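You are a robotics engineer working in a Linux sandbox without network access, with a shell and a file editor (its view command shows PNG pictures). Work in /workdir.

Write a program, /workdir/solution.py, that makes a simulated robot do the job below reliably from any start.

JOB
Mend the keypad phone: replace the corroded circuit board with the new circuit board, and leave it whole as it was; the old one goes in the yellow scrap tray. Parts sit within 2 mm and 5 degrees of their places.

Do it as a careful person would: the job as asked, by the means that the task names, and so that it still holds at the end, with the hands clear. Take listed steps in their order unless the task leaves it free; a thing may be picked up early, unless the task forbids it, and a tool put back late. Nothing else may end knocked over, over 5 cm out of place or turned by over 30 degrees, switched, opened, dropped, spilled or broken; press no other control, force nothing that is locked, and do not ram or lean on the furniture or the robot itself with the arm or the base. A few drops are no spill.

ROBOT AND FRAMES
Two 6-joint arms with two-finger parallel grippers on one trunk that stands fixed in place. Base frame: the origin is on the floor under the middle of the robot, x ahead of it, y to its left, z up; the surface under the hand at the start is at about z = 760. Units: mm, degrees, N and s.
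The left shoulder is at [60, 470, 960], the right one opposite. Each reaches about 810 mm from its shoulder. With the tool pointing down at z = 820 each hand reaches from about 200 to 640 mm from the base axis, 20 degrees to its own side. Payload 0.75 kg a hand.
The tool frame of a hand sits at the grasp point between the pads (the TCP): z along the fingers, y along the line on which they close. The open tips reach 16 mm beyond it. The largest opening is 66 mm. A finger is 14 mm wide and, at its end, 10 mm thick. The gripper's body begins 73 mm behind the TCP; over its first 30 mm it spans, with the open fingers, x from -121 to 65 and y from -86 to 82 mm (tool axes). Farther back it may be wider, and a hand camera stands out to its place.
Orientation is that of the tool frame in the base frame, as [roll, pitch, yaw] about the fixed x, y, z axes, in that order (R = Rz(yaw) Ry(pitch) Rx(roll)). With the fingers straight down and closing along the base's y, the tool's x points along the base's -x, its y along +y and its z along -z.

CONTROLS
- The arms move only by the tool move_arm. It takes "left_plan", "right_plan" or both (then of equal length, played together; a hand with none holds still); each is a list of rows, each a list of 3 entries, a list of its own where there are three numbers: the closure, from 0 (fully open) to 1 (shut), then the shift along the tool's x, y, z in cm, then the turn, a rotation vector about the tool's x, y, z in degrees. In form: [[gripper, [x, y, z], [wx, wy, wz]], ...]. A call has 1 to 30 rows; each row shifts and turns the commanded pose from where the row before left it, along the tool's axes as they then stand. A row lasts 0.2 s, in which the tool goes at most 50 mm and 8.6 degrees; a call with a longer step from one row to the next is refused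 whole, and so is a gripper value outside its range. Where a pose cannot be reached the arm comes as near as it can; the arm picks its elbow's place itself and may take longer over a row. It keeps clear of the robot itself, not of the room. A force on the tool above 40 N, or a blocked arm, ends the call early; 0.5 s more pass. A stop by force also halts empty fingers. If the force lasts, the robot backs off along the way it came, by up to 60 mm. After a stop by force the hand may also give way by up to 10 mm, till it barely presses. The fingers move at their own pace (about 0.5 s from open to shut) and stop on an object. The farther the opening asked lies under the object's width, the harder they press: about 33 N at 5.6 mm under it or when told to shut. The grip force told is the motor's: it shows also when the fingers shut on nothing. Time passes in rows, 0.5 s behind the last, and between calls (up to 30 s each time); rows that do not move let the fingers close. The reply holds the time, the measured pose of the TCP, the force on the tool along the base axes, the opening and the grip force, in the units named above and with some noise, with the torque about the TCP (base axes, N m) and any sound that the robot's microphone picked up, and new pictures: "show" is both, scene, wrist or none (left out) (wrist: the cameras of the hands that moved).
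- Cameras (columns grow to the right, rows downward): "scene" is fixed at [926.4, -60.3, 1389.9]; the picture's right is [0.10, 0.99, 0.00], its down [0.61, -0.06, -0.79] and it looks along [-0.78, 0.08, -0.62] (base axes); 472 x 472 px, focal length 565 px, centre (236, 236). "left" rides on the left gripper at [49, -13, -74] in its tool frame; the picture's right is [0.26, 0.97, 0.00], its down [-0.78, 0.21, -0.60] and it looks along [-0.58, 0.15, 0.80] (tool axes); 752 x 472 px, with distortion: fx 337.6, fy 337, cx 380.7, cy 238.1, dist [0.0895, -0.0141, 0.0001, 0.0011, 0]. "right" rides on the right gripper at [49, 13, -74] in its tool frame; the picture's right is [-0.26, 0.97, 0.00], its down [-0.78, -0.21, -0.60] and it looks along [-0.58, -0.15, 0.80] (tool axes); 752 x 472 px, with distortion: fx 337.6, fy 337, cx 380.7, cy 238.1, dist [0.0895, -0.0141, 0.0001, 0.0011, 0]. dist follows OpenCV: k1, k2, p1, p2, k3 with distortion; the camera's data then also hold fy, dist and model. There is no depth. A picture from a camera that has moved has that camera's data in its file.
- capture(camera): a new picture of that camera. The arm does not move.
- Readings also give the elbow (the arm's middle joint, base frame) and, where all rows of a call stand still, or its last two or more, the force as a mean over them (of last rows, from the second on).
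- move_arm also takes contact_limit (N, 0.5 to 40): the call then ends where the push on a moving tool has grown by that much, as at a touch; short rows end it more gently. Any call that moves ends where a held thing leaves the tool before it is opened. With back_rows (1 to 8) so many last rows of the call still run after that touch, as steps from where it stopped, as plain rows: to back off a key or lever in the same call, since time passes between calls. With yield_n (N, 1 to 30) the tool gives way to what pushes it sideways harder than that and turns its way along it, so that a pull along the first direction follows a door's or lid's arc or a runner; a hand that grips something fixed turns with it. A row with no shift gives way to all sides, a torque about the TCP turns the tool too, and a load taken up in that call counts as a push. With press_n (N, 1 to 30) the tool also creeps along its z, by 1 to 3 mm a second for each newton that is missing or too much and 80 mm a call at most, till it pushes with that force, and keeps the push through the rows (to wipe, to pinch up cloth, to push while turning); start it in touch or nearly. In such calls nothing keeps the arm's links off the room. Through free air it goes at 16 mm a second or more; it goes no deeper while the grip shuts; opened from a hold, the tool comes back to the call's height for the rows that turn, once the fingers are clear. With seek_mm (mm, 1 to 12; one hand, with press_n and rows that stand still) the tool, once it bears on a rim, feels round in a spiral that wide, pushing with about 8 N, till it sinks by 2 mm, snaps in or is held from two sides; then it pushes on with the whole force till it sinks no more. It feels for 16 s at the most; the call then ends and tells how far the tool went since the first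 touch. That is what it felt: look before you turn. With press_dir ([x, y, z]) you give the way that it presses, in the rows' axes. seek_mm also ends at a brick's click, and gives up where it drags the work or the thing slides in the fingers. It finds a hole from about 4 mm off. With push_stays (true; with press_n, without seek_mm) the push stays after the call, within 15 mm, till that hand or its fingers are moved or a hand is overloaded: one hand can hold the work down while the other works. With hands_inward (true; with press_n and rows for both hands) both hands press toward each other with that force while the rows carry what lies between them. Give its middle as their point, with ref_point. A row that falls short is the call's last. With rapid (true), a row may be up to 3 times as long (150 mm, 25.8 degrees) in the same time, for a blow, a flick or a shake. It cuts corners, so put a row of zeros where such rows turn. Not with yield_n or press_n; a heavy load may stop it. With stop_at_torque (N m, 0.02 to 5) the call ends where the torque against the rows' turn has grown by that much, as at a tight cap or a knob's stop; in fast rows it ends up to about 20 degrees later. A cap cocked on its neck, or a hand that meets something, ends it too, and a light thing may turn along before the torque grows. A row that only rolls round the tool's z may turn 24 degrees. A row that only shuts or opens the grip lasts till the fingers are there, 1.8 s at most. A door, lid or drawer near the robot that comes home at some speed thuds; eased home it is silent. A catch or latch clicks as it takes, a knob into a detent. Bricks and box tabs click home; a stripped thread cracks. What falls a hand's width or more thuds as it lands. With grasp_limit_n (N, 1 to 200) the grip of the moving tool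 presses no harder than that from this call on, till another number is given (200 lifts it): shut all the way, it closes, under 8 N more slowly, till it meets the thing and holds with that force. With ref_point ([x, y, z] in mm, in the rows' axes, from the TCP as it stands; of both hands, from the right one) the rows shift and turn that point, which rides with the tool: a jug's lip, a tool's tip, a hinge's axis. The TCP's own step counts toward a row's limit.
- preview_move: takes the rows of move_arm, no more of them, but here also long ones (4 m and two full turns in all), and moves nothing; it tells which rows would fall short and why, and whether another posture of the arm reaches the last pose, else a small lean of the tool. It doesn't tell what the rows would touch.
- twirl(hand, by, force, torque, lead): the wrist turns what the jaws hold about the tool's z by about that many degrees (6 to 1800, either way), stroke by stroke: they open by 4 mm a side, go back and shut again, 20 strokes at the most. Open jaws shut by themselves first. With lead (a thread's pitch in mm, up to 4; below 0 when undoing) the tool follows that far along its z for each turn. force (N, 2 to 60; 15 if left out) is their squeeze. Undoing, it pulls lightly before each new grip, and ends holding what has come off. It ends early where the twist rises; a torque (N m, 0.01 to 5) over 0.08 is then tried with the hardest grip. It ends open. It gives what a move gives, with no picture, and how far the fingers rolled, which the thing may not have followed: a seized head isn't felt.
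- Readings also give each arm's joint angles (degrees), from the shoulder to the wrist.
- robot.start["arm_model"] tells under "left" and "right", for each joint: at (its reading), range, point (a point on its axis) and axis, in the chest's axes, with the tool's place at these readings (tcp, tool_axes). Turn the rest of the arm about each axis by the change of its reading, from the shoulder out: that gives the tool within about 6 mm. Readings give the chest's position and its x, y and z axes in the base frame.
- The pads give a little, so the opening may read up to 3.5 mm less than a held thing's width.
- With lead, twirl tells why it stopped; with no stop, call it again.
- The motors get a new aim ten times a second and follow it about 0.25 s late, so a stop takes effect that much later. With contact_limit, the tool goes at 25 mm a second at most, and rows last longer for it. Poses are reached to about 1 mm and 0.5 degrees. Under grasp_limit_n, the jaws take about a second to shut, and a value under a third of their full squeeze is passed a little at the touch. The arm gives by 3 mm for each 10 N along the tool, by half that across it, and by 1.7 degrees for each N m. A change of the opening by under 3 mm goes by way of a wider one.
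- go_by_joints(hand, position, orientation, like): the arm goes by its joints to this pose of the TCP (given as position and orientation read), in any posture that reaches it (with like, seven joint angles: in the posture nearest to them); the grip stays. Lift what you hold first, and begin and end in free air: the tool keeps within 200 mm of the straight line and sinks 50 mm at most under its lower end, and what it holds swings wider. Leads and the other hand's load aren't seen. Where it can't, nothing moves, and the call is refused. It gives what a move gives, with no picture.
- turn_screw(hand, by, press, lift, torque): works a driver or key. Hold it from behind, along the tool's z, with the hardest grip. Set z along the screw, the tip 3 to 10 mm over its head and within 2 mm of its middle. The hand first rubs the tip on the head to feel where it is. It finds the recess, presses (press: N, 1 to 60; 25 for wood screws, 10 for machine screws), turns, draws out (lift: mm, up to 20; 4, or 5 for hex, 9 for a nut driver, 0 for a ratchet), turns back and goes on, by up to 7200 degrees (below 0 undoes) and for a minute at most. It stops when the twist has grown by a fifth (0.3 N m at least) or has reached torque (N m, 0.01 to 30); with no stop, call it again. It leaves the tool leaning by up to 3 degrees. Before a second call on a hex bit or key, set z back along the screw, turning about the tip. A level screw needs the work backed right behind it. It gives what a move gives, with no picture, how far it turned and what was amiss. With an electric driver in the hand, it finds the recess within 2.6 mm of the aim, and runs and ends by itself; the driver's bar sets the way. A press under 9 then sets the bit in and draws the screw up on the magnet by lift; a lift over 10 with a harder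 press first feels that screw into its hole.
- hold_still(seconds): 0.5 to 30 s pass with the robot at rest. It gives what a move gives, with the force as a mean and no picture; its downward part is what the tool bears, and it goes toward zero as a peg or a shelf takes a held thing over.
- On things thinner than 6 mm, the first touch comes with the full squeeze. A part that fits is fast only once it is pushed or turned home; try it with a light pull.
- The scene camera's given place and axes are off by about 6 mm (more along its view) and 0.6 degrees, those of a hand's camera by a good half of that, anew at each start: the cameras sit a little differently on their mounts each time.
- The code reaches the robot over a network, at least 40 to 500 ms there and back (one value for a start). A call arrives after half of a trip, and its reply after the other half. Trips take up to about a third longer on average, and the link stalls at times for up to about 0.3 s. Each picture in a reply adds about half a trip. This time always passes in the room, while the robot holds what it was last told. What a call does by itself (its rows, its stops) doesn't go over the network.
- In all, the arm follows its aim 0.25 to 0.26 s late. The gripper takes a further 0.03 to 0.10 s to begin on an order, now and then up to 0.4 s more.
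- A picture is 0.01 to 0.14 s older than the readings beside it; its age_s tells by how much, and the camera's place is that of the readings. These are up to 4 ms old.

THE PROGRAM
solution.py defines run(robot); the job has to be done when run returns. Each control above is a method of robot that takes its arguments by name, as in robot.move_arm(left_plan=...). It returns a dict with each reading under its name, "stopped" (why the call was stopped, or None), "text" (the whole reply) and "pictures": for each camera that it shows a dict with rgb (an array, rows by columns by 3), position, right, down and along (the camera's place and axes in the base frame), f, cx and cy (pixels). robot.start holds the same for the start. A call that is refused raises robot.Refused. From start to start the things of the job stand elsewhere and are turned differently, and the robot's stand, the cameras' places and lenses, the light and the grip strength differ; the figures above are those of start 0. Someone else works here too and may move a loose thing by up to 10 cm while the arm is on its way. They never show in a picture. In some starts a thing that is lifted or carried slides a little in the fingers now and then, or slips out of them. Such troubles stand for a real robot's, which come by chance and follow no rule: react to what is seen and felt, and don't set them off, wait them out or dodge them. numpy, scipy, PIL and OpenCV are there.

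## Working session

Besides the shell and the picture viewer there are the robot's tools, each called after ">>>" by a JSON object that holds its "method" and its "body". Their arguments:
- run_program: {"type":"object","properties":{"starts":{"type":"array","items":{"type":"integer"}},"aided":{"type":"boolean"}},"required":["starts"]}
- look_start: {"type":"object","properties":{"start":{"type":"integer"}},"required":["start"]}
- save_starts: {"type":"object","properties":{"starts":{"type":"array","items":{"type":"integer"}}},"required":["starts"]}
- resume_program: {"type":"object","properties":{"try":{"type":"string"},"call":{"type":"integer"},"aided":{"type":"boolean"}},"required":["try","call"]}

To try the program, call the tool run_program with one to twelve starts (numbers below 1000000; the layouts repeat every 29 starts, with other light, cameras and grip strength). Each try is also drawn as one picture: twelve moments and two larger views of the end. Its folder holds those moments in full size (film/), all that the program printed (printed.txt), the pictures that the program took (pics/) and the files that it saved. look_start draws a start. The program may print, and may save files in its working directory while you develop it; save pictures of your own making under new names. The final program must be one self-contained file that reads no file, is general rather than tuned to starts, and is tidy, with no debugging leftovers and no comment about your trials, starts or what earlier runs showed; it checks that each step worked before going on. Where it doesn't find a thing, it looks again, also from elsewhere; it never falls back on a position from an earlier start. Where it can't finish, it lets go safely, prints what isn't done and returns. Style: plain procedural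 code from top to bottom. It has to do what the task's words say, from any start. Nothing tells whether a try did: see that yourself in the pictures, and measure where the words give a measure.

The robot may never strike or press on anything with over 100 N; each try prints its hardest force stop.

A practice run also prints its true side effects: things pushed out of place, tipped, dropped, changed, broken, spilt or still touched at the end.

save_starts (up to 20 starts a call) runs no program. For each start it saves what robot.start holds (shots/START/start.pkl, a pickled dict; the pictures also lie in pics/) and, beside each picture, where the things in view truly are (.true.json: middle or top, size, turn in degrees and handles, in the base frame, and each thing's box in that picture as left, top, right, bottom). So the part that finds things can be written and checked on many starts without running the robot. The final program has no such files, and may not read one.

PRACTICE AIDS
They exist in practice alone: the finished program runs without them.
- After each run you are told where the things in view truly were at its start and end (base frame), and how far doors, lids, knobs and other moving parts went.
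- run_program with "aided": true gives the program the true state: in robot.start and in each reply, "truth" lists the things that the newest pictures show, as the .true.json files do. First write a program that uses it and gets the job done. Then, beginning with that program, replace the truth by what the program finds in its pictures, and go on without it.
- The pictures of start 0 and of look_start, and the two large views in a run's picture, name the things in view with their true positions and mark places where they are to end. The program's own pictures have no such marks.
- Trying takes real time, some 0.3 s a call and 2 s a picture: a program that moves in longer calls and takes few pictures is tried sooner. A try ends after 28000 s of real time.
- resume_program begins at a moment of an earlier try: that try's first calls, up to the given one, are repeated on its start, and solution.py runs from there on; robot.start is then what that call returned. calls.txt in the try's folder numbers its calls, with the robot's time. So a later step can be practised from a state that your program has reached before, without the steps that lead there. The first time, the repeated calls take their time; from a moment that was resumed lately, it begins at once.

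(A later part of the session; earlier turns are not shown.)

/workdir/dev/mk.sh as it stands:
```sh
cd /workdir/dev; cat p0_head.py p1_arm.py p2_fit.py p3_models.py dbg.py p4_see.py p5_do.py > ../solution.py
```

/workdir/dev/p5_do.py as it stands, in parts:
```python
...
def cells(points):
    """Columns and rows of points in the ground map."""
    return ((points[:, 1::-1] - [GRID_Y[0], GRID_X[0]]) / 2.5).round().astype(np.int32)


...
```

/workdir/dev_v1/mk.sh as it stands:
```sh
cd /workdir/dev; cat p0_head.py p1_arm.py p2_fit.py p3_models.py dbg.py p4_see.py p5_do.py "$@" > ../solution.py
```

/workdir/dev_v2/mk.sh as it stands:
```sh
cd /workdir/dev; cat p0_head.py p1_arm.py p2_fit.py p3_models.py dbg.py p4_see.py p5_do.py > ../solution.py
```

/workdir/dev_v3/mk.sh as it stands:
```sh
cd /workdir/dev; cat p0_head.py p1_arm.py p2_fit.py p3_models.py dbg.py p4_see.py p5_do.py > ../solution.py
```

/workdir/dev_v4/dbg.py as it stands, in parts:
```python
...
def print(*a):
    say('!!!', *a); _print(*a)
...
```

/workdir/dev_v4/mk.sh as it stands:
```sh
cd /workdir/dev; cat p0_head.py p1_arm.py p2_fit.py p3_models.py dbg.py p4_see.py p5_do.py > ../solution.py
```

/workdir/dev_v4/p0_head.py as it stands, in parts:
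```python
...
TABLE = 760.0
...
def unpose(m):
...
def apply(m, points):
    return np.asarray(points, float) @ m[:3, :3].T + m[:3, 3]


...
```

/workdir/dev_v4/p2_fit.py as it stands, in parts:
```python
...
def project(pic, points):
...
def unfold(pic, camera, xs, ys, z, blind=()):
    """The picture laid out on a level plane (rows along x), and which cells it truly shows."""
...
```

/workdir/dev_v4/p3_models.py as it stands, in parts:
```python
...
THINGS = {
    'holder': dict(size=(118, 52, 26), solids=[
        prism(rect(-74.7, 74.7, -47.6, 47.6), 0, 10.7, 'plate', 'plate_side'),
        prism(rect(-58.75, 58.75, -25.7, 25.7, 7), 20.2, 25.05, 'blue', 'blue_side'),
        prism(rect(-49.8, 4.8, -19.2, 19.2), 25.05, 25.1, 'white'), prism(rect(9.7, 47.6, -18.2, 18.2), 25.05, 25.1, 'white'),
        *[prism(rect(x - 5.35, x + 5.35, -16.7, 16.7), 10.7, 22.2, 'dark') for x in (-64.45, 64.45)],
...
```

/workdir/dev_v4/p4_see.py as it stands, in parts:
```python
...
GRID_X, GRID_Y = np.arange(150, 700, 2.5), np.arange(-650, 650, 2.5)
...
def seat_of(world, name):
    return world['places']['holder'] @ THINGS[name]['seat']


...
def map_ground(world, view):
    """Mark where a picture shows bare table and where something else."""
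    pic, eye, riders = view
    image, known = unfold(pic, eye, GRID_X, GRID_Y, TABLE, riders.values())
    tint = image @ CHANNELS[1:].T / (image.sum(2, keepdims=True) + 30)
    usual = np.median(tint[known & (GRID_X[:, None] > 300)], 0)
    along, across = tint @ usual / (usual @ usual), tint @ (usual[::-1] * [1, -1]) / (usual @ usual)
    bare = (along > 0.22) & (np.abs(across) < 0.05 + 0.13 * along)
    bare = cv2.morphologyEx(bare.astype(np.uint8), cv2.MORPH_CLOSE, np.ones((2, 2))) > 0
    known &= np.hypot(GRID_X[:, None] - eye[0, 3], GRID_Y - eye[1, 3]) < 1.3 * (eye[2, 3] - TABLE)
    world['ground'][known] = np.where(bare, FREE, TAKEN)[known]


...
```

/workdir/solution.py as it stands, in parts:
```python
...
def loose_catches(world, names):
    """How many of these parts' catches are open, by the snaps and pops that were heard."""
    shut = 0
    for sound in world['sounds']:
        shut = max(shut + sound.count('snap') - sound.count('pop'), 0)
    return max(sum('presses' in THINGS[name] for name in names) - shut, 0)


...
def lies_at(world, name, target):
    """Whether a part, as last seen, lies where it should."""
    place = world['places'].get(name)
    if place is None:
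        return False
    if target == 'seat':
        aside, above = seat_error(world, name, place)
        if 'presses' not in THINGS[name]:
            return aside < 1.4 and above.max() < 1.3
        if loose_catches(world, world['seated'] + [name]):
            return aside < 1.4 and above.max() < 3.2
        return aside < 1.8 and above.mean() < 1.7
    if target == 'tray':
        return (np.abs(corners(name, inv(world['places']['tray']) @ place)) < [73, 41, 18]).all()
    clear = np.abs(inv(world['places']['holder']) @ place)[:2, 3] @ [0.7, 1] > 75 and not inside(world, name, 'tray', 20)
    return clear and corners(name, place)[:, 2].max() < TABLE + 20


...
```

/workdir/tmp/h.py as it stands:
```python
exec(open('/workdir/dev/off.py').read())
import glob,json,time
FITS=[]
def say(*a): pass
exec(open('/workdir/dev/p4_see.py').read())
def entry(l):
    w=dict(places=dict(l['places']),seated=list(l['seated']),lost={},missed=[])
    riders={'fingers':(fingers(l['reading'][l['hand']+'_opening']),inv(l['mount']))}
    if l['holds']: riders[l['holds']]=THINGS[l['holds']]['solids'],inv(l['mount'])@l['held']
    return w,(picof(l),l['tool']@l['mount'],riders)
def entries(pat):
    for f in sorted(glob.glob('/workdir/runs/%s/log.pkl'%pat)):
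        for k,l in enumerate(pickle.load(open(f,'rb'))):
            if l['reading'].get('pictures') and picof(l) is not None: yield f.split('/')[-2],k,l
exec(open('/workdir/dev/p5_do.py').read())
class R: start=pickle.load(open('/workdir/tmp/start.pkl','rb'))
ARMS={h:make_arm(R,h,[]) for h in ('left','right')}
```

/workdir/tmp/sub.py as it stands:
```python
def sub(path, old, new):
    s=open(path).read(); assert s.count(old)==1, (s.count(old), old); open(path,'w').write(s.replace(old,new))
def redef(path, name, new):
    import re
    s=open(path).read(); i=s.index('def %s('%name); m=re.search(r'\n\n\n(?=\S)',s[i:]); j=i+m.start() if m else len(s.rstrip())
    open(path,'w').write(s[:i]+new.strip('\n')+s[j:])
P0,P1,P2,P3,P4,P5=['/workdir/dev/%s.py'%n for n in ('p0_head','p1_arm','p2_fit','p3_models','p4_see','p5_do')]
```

View /workdir/tmp/a.png

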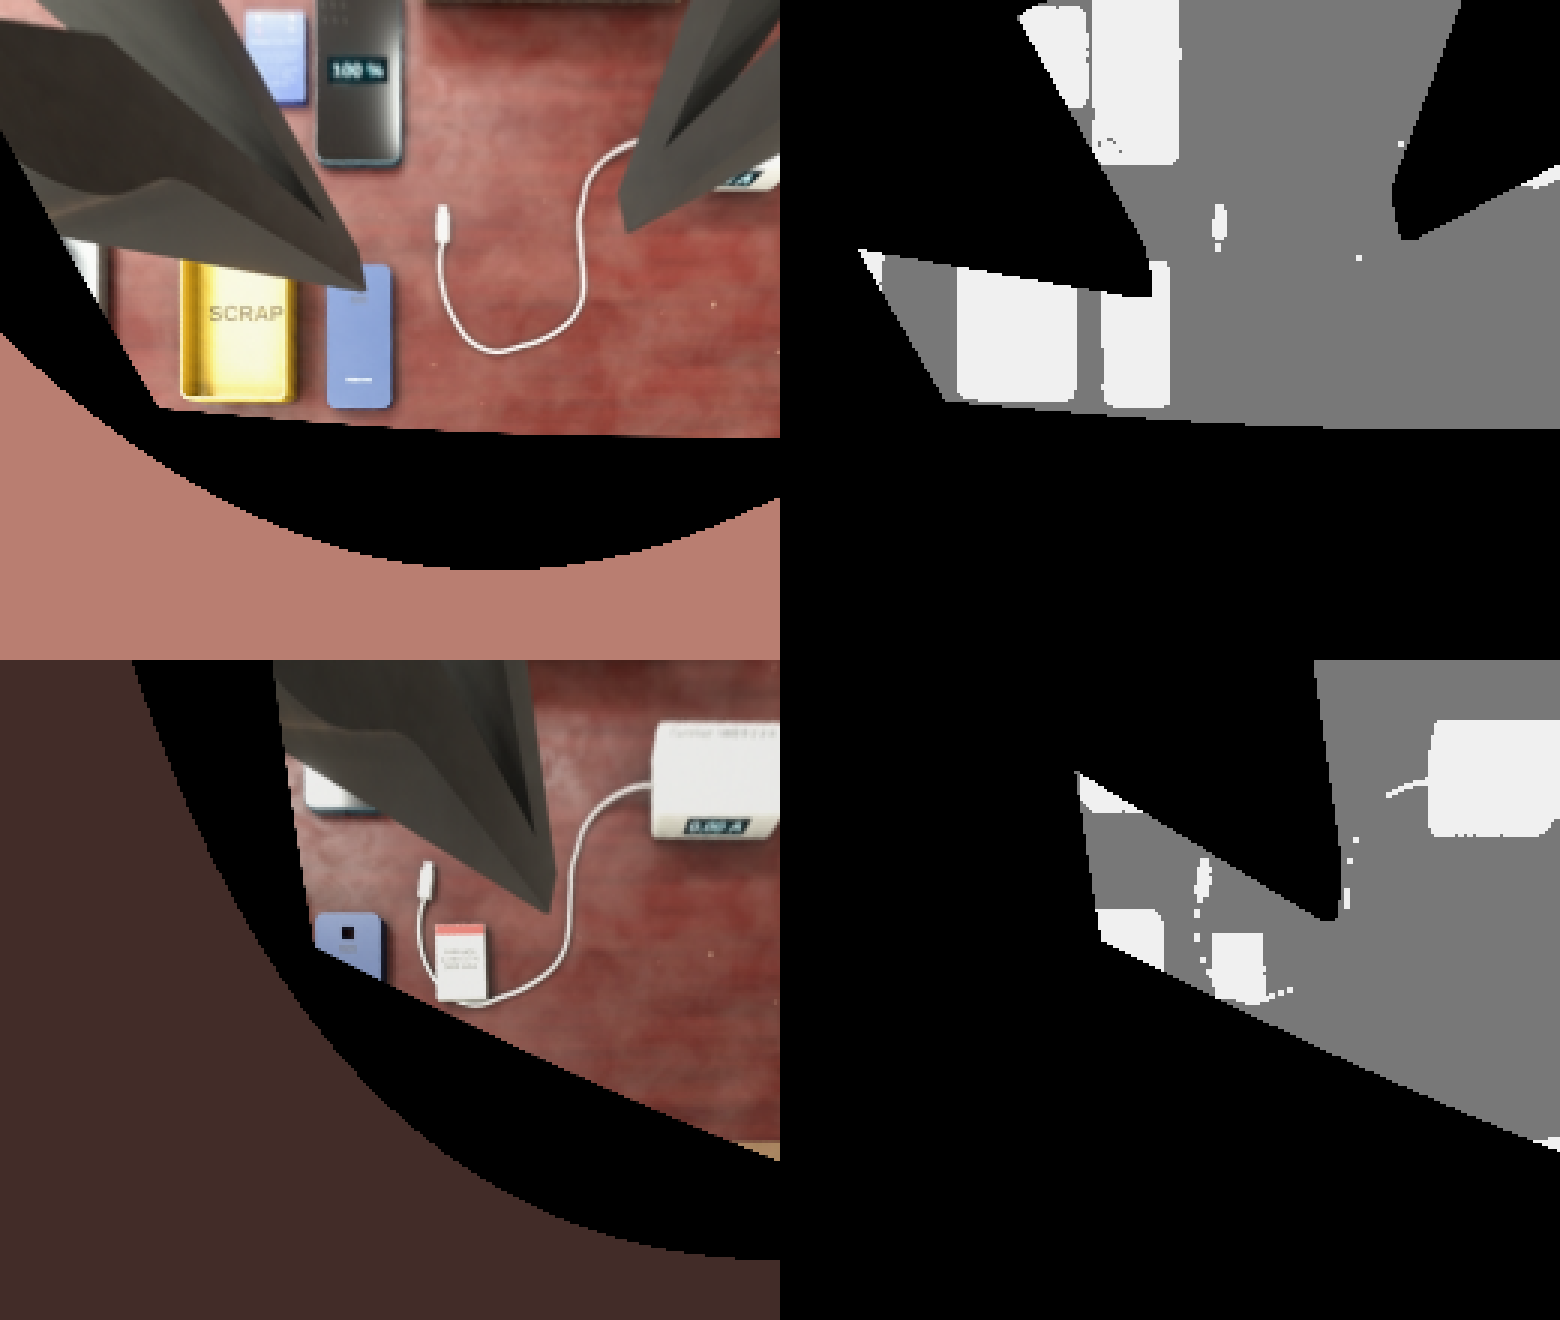

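```bash
cd /workdir; cat > tmp/ed.py <<'EOF'
exec(open('/workdir/tmp/sub.py').read())
sub(P4,"""    bare = (along > 0.22) & (np.abs(across) < 0.05 + 0.13 * along)
    bare = cv2.morphologyEx(bare.astype(np.uint8), cv2.MORPH_CLOSE, np.ones((2, 2))) > 0
""","""    thin = cv2.morphologyEx(image.min(2), cv2.MORPH_TOPHAT, np.ones((5, 5))) > 60
    other = (along < 0.22) | (np.abs(across) > 0.05 + 0.13 * along) | thin
    _, labels, stats, _ = cv2.connectedComponentsWithStats(other.astype(np.uint8))
    bare = ~other | (stats[labels, cv2.CC_STAT_AREA] < 8)
""")
EOF
python tmp/ed.py; cat > tmp/g3.py <<'EOF'
exec(open('/workdir/tmp/h.py').read())
ims=[];seen=set()
for run,k,l in entries(sys.argv[1]):
    if l['tag']!='survey' or (run,l['hand']) in seen or k<int(sys.argv[2]): continue
    seen.add((run,l['hand']))
    w,view=entry(l); w['ground']=np.zeros((len(GRID_X),len(GRID_Y)),int)
    map_ground(w,view)
    image,known=unfold(view[0],view[1],GRID_X,GRID_Y,TABLE,view[2].values())
    c=cells(view[1][None,:3,3])[0]
    a=(image[:,:,::-1]*(w['ground']>0)[...,None]).astype(np.uint8); b=np.dstack([w['ground']*120]*3).astype(np.uint8)
    s0=min(max(c[0]-110,0),300); s=slice(s0,s0+220)
    ims.append(np.hstack([a[::-1,s][:,::-1],b[::-1,s][:,::-1]]))
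ims=ims[:24]
while len(ims)%4: ims.append(ims[0]*0)
cv2.imwrite('/workdir/tmp/a.png',np.vstack([np.hstack(ims[i:i+4]) for i in range(0,len(ims),4)]))
EOF
python tmp/g3.py '03[78]_*' 10
```

```text
(no output)
```

View /workdir/tmp/a.png

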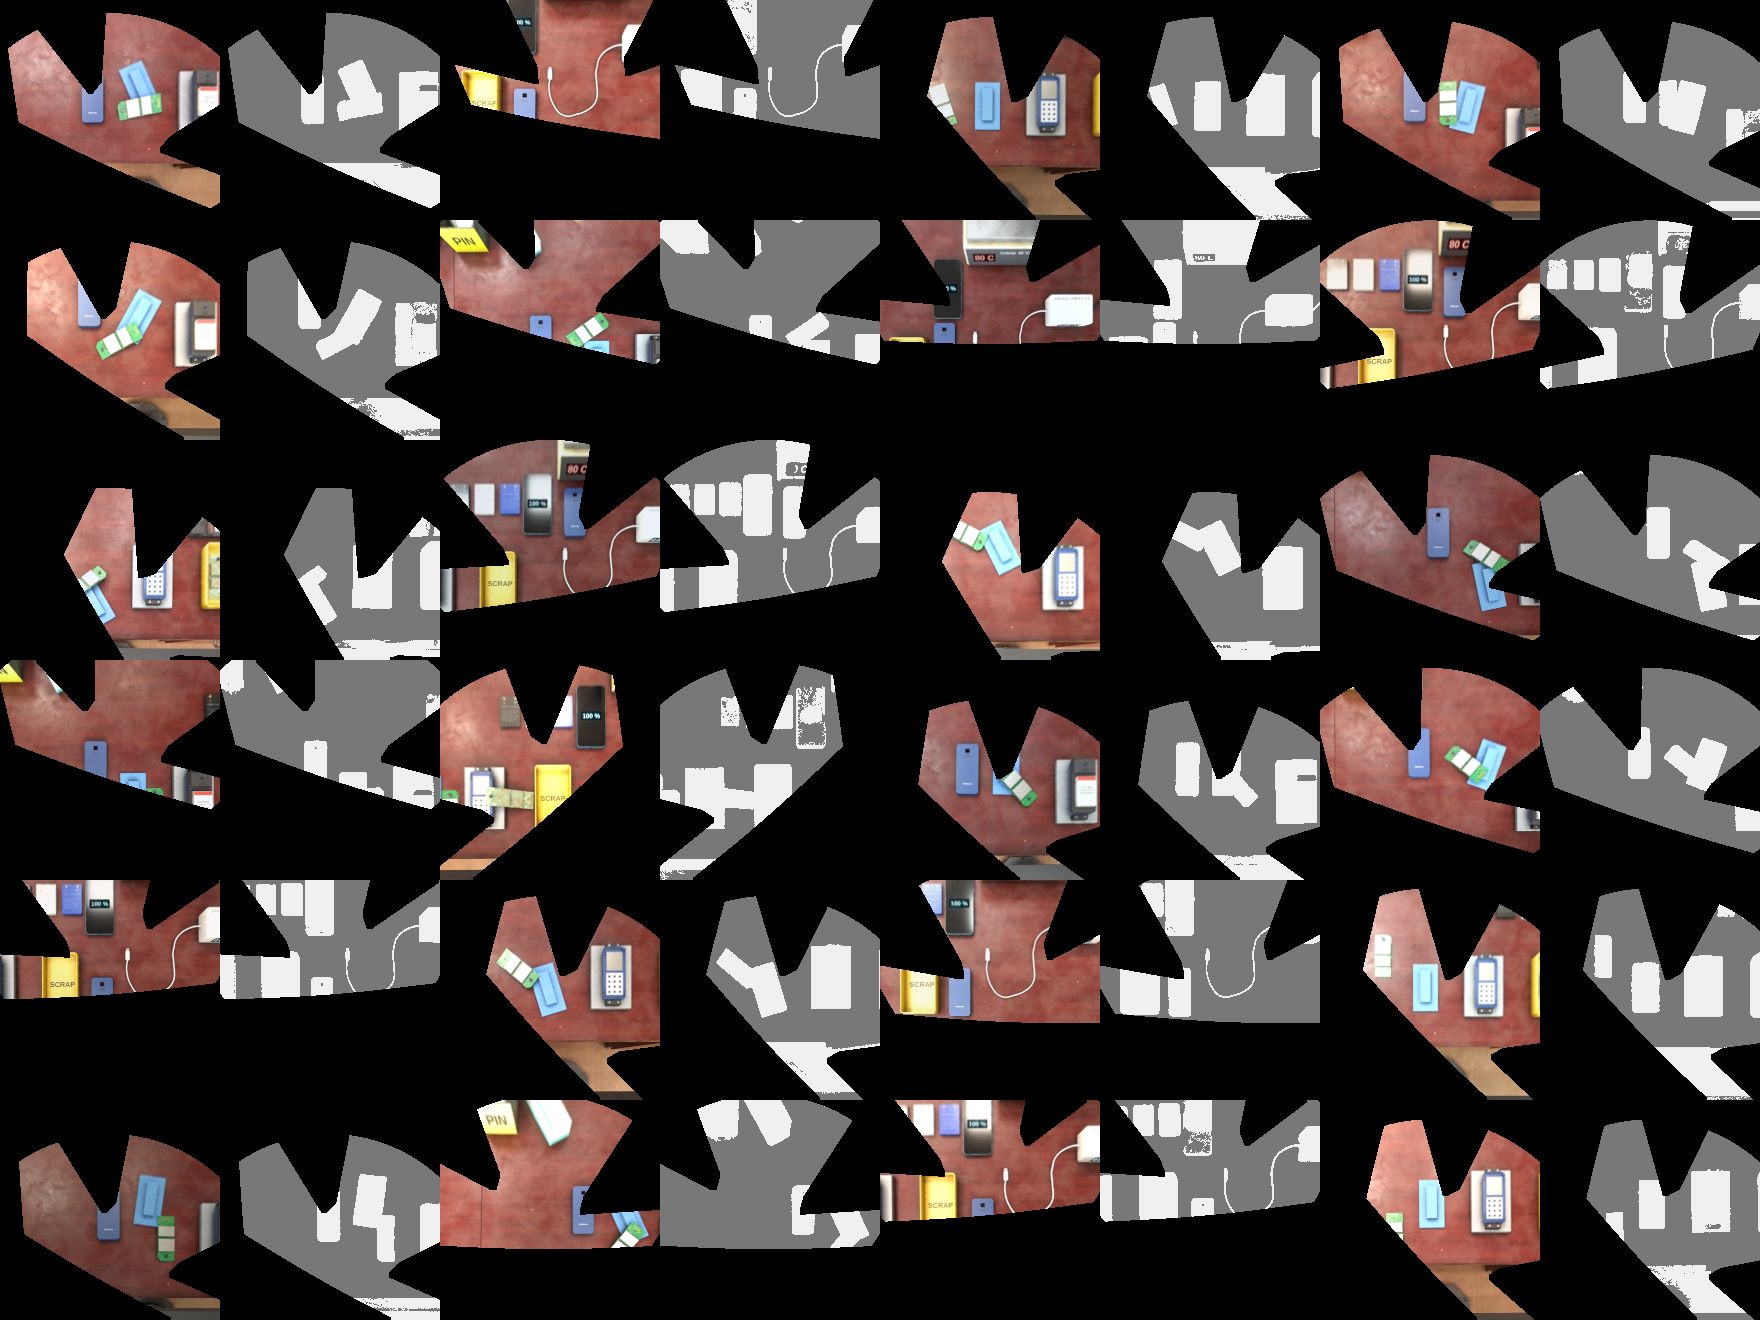

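```bash
cd /workdir; cat > tmp/t10.py <<'EOF'
exec(open('/workdir/tmp/h.py').read())
ims=[]
for spec in sys.argv[1:]:
  pat,ks=spec.split(':')
  for run,k,l in entries(pat):
    if k not in [int(a) for a in ks.split(',')]: continue
    w,view=entry(l); name='cover'; seat=seat_of(w,name)
    pic,eye,_=view
    place=w['places'][name]
    im=cv2.resize(pic['rgb'][:,:,::-1],None,fx=6,fy=6,interpolation=cv2.INTER_CUBIC)
    im=(255*(im/255.)**.7).astype(np.uint8)
    im2=im.copy()
    for s in THINGS[name]['solids']:
        uv=(project(pic,apply(inv(eye)@place,s['edges'][:,:3]))+.5)*6-.5
        for q in uv: cv2.circle(im2,(int(q[0]),int(q[1])),2,(0,255,0),-1)
    c=((project(pic,apply(inv(eye)@place,[[-59,0,4]]))[0]+.5)*6).astype(int)
    print(run,k,unpose(inv(seat)@eye),unpose(inv(seat)@place))
    for i in (im,im2): ims.append(cv2.copyMakeBorder(i,400,400,400,400,0)[c[1]+400-130:c[1]+400+130,c[0]:c[0]+800])
cv2.imwrite('/workdir/tmp/a.png',np.vstack([np.hstack(ims[i:i+2]) for i in range(0,len(ims),2)]))
EOF
python tmp/t10.py 038_start66:143,146 038_start62:123,136,139
```

```text
038_start66 143 [-79.71 -15.09 128.92  93.14 121.15  40.15] [-0.02 -0.37  1.61  0.13  0.29  0.07]
038_start66 146 [-80.92 -16.22 130.75  92.72 121.22  40.06] [-0.52 -0.36  1.02  0.24  0.7   0.28]
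038_start62 123 [-85.18 -13.3  130.6   92.74 121.23  39.87] [-1.37 -0.07  1.62 -0.34 -0.72  0.07]
038_start62 136 [-85.82 -13.26 130.96  93.44 120.94  39.85] [ 0.06 -0.17  1.23  0.09 -0.02 -0.15]
038_start62 139 [-84.64 -11.93 129.44  93.04 120.82  39.71] [-1.39 -0.15  0.47 -0.38 -0.65 -0.2 ]
```

View /workdir/tmp/a.png

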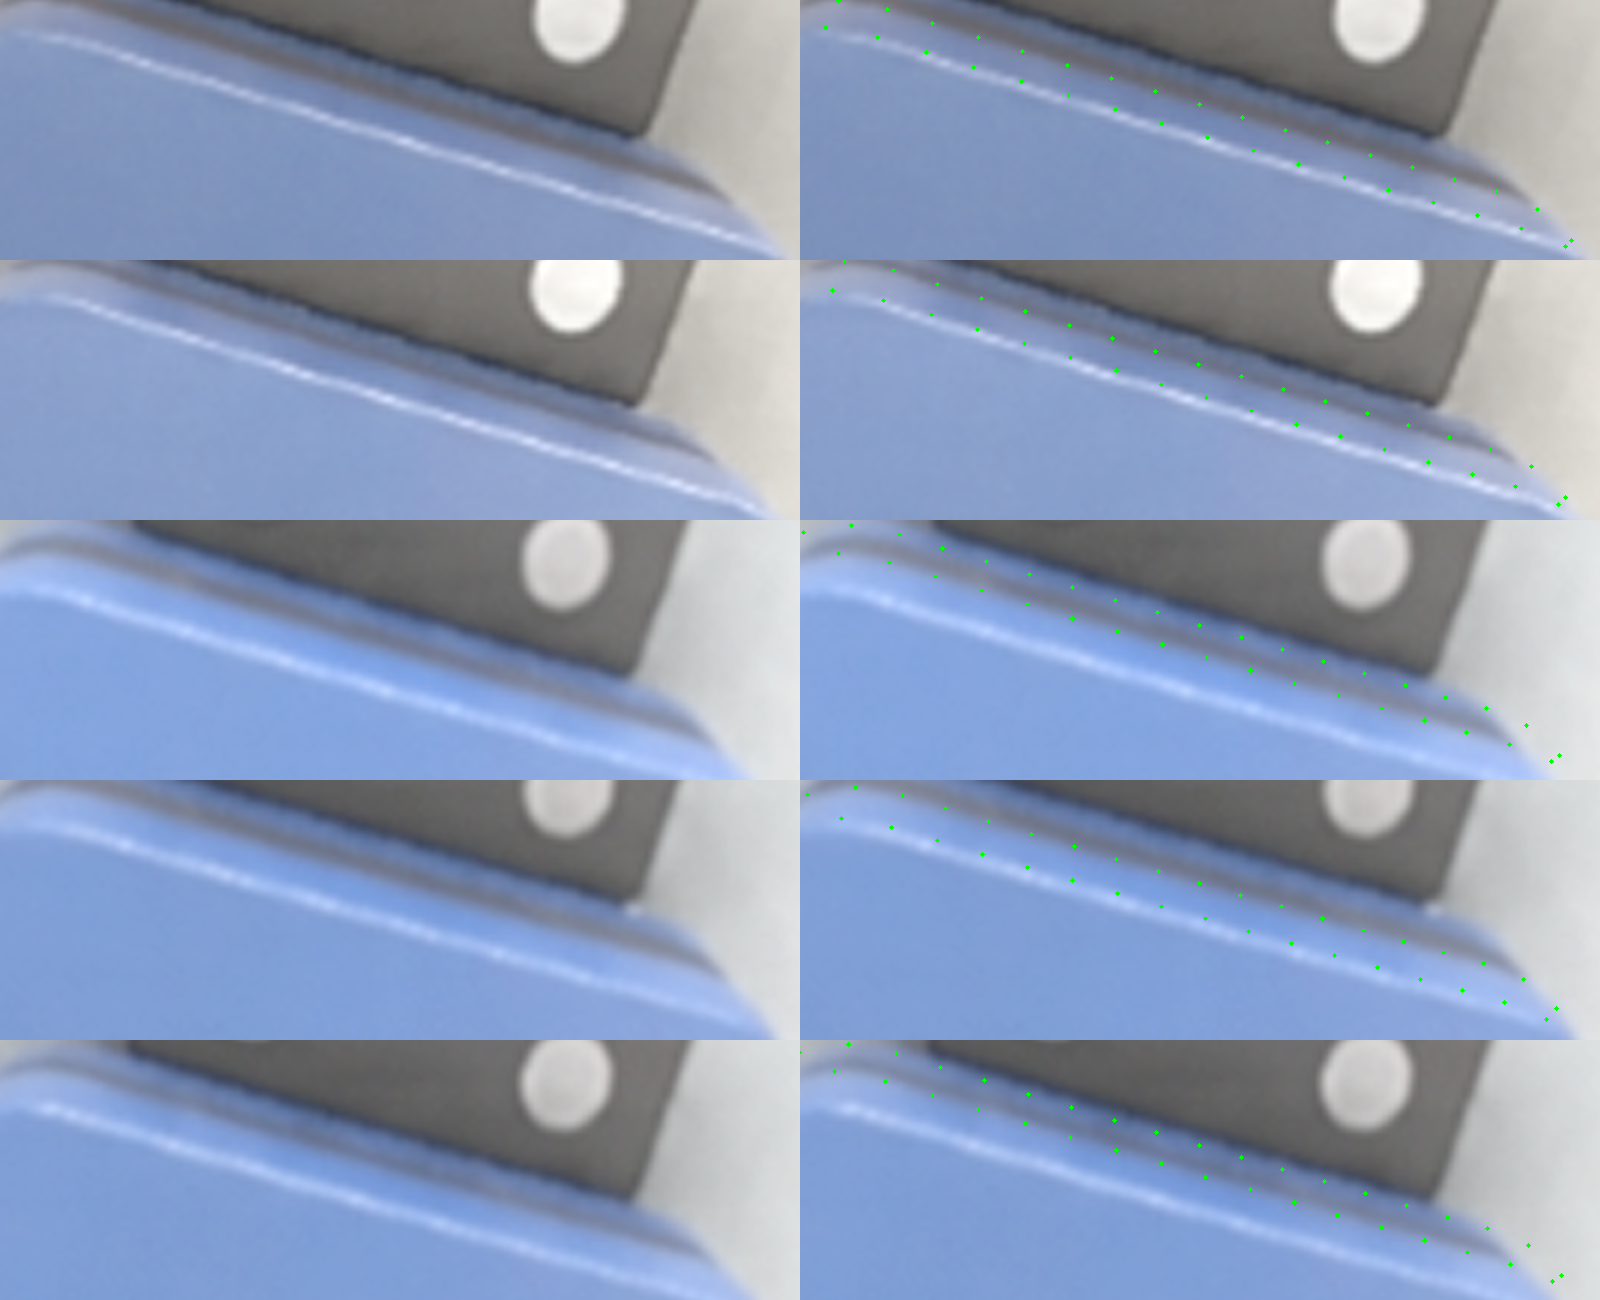

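```bash
cd /workdir; cat > tmp/ed.py <<'EOF'
exec(open('/workdir/tmp/sub.py').read())
sub(P5,"""        if 'presses' not in THINGS[name]:
            return aside < 1.4 and above.max() < 1.3
        if loose_catches(world, world['seated'] + [name]):
            return aside < 1.4 and above.max() < 3.2
        return aside < 1.8 and above.mean() < 1.7
""","""        play, rise = (2.2, 3.5) if 'presses' in THINGS[name] else (1.4, 1.3)
        return aside < play and above.max() < rise
""")
EOF
python tmp/ed.py; sh dev/mk.sh; python -c "import ast;ast.parse(open('/workdir/solution.py').read())"; grep -n "PLAN\|check\|spot\|look" runs/038_start66/trace.txt | sed -n 16,34p | cut -c1-190;  grep -n "check" runs/038_start68/trace.txt | cut -c1-190
```

```text
73:PLAN new board seat left -12 180 table 6.0 short 0.0
75: 59  337 l look   [-13.4   6.8 100.9   5.3   3.5   0.8] F [1. 0. 0.] o 48.0   new 0.68/0.78 res 0.90/0.92 new 0.67/0.82 new board moved 23 slope 6.1
76:PLAN new board seat left -20 0 direct 0.0 short 0.0
77: 60  341 l look   [ -31.2   34.    95.1   -0.6   -0.8 -176.5] F [ 0.  1. -1.] o 48.0   new 0.08/0.29 new m1.21 0.93/0.92 new board moved 74 slope 0.6
78:PLAN new board seat left -12 180 table 5.4 short 0.0
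80: 62  374 l look   [  29.2   -2.6   86.3   -1.    -0.7 -179.9] F [1. 0. 0.] o 48.1   new 0.94/0.92 new board moved 3 slope 0.4
86:spot [522.5 350. ] -59.99999999999999
92: 73  409 l look   [ 32.2  -2.   52.8   2.6   1.7 179.4] F [ 0.  0. -1.] o 48.0   new 0.95/0.90 new board moved 2 slope 1.3
93:PLAN new board seat left -20 0 direct 0.0 short 0.0
94: 74  417 l look   [-31.7   4.7  89.9   0.1   0.3   0.1] F [0. 0. 0.] o 48.0   new 0.95/0.92 new board moved 4 slope 0.6
111: 91  463 l look   [-33.4  -1.8  60.   -0.2  -0.1  -0.2] F [ 1. -3. -1.] o 48.0   new 0.87/0.82 new board moved 4 slope 0.0
112: 92  463 l check  [ 0.2  0.2 -0.4  0.   0.   0. ] F [ 1. -3. -1.] o 48.0   hol 0.92/0.87 new board 0.2 [-0.4 -0.4 -0.4 -0.4]
113:PLAN frame seat left -18 0 direct 0.0 short 0.0
114: 93  469 l look   [-41.2  -3.2  84.1   0.2  -1.5  -0.1] F [0. 0. 0.] o 63.0   fra 0.95/0.86 frame moved 2 slope 1.7
126:105  506 l look   [-35.8  -0.5  57.3   0.2  -0.5  -0.1] F [-1.  1. -1.] o 63.3   fra 0.94/0.84 frame moved 2 slope 0.5
127:106  506 l check  [-0.1 -0.2  1.3  0.   0.3  0. ] F [-1.  1. -1.] o 63.3   hol 0.93/0.86 frame 0.3 [1.  1.1 1.7 1.6]
130:108  516 l look   [-35.4  -0.8  57.7   0.2  -0.8  -0.1] F [ 3. -3. -1.] o 63.3   fra 0.93/0.84 frame moved 1 slope 0.5
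131:109  516 l check  [-0.4 -0.3  0.5 -0.2  0.4  0. ] F [ 3. -3. -1.] o 63.3   hol 0.92/0.86 frame 0.4 [0.2 0.  0.7 1. ]
132:PLAN battery seat left 0 0 direct 0.0 short 0.0
100: 82  363 l check  [ 0.  -0.1 -0.4 -0.2 -0.6 -0.1] F [-1.  1. -1.] o 48.0   hol 0.91/0.76 new board 0.2 [ 0.2  0.1 -1.1 -1. ]
117: 98  407 l check  [-0.3 -0.3  1.4 -0.3  0.5 -0.3] F [ 1. -2.  0.] o 63.1   hol 0.94/0.77 frame 0.6 [1.1 0.8 1.8 2.1]
121:101  417 l check  [-0.1 -0.3  0.3 -0.7  0.3 -0.2] F [ 1. -1. -1.] o 62.9   hol 0.94/0.75 frame 0.5 [ 0.3 -0.3  0.3  0.9]
141:120  464 l check  [-0.4 -0.1  0.9 -0.2  1.5  0.1] F [ 0. -1.  0.] o 50.1   hol 0.90/0.71 battery 0.4 [0.2 0.1 1.6 1.8]
155:133  492 l check  [-0.1  0.4  0.5  0.1  0.6  0. ] F [ 1. -3. -1.] o 49.8   hol 0.95/0.78 battery 0.4 [0.1 0.2 0.9 0.8]
170:147  531 l check  [-0.2  0.   1.7 -0.2  0.2 -0.2] F [-2.  2. -2.] o 64.3   hol 0.94/0.74 cover 0.3 [1.6 1.5 1.8 2. ]
174:150  541 l check  [-0.1 -0.4  0.6 -0.3  0.2 -0.2] F [ 2. -2.  0.] o 64.2   hol 0.92/0.74 cover 0.6 [0.5 0.3 0.7 0.9]
```

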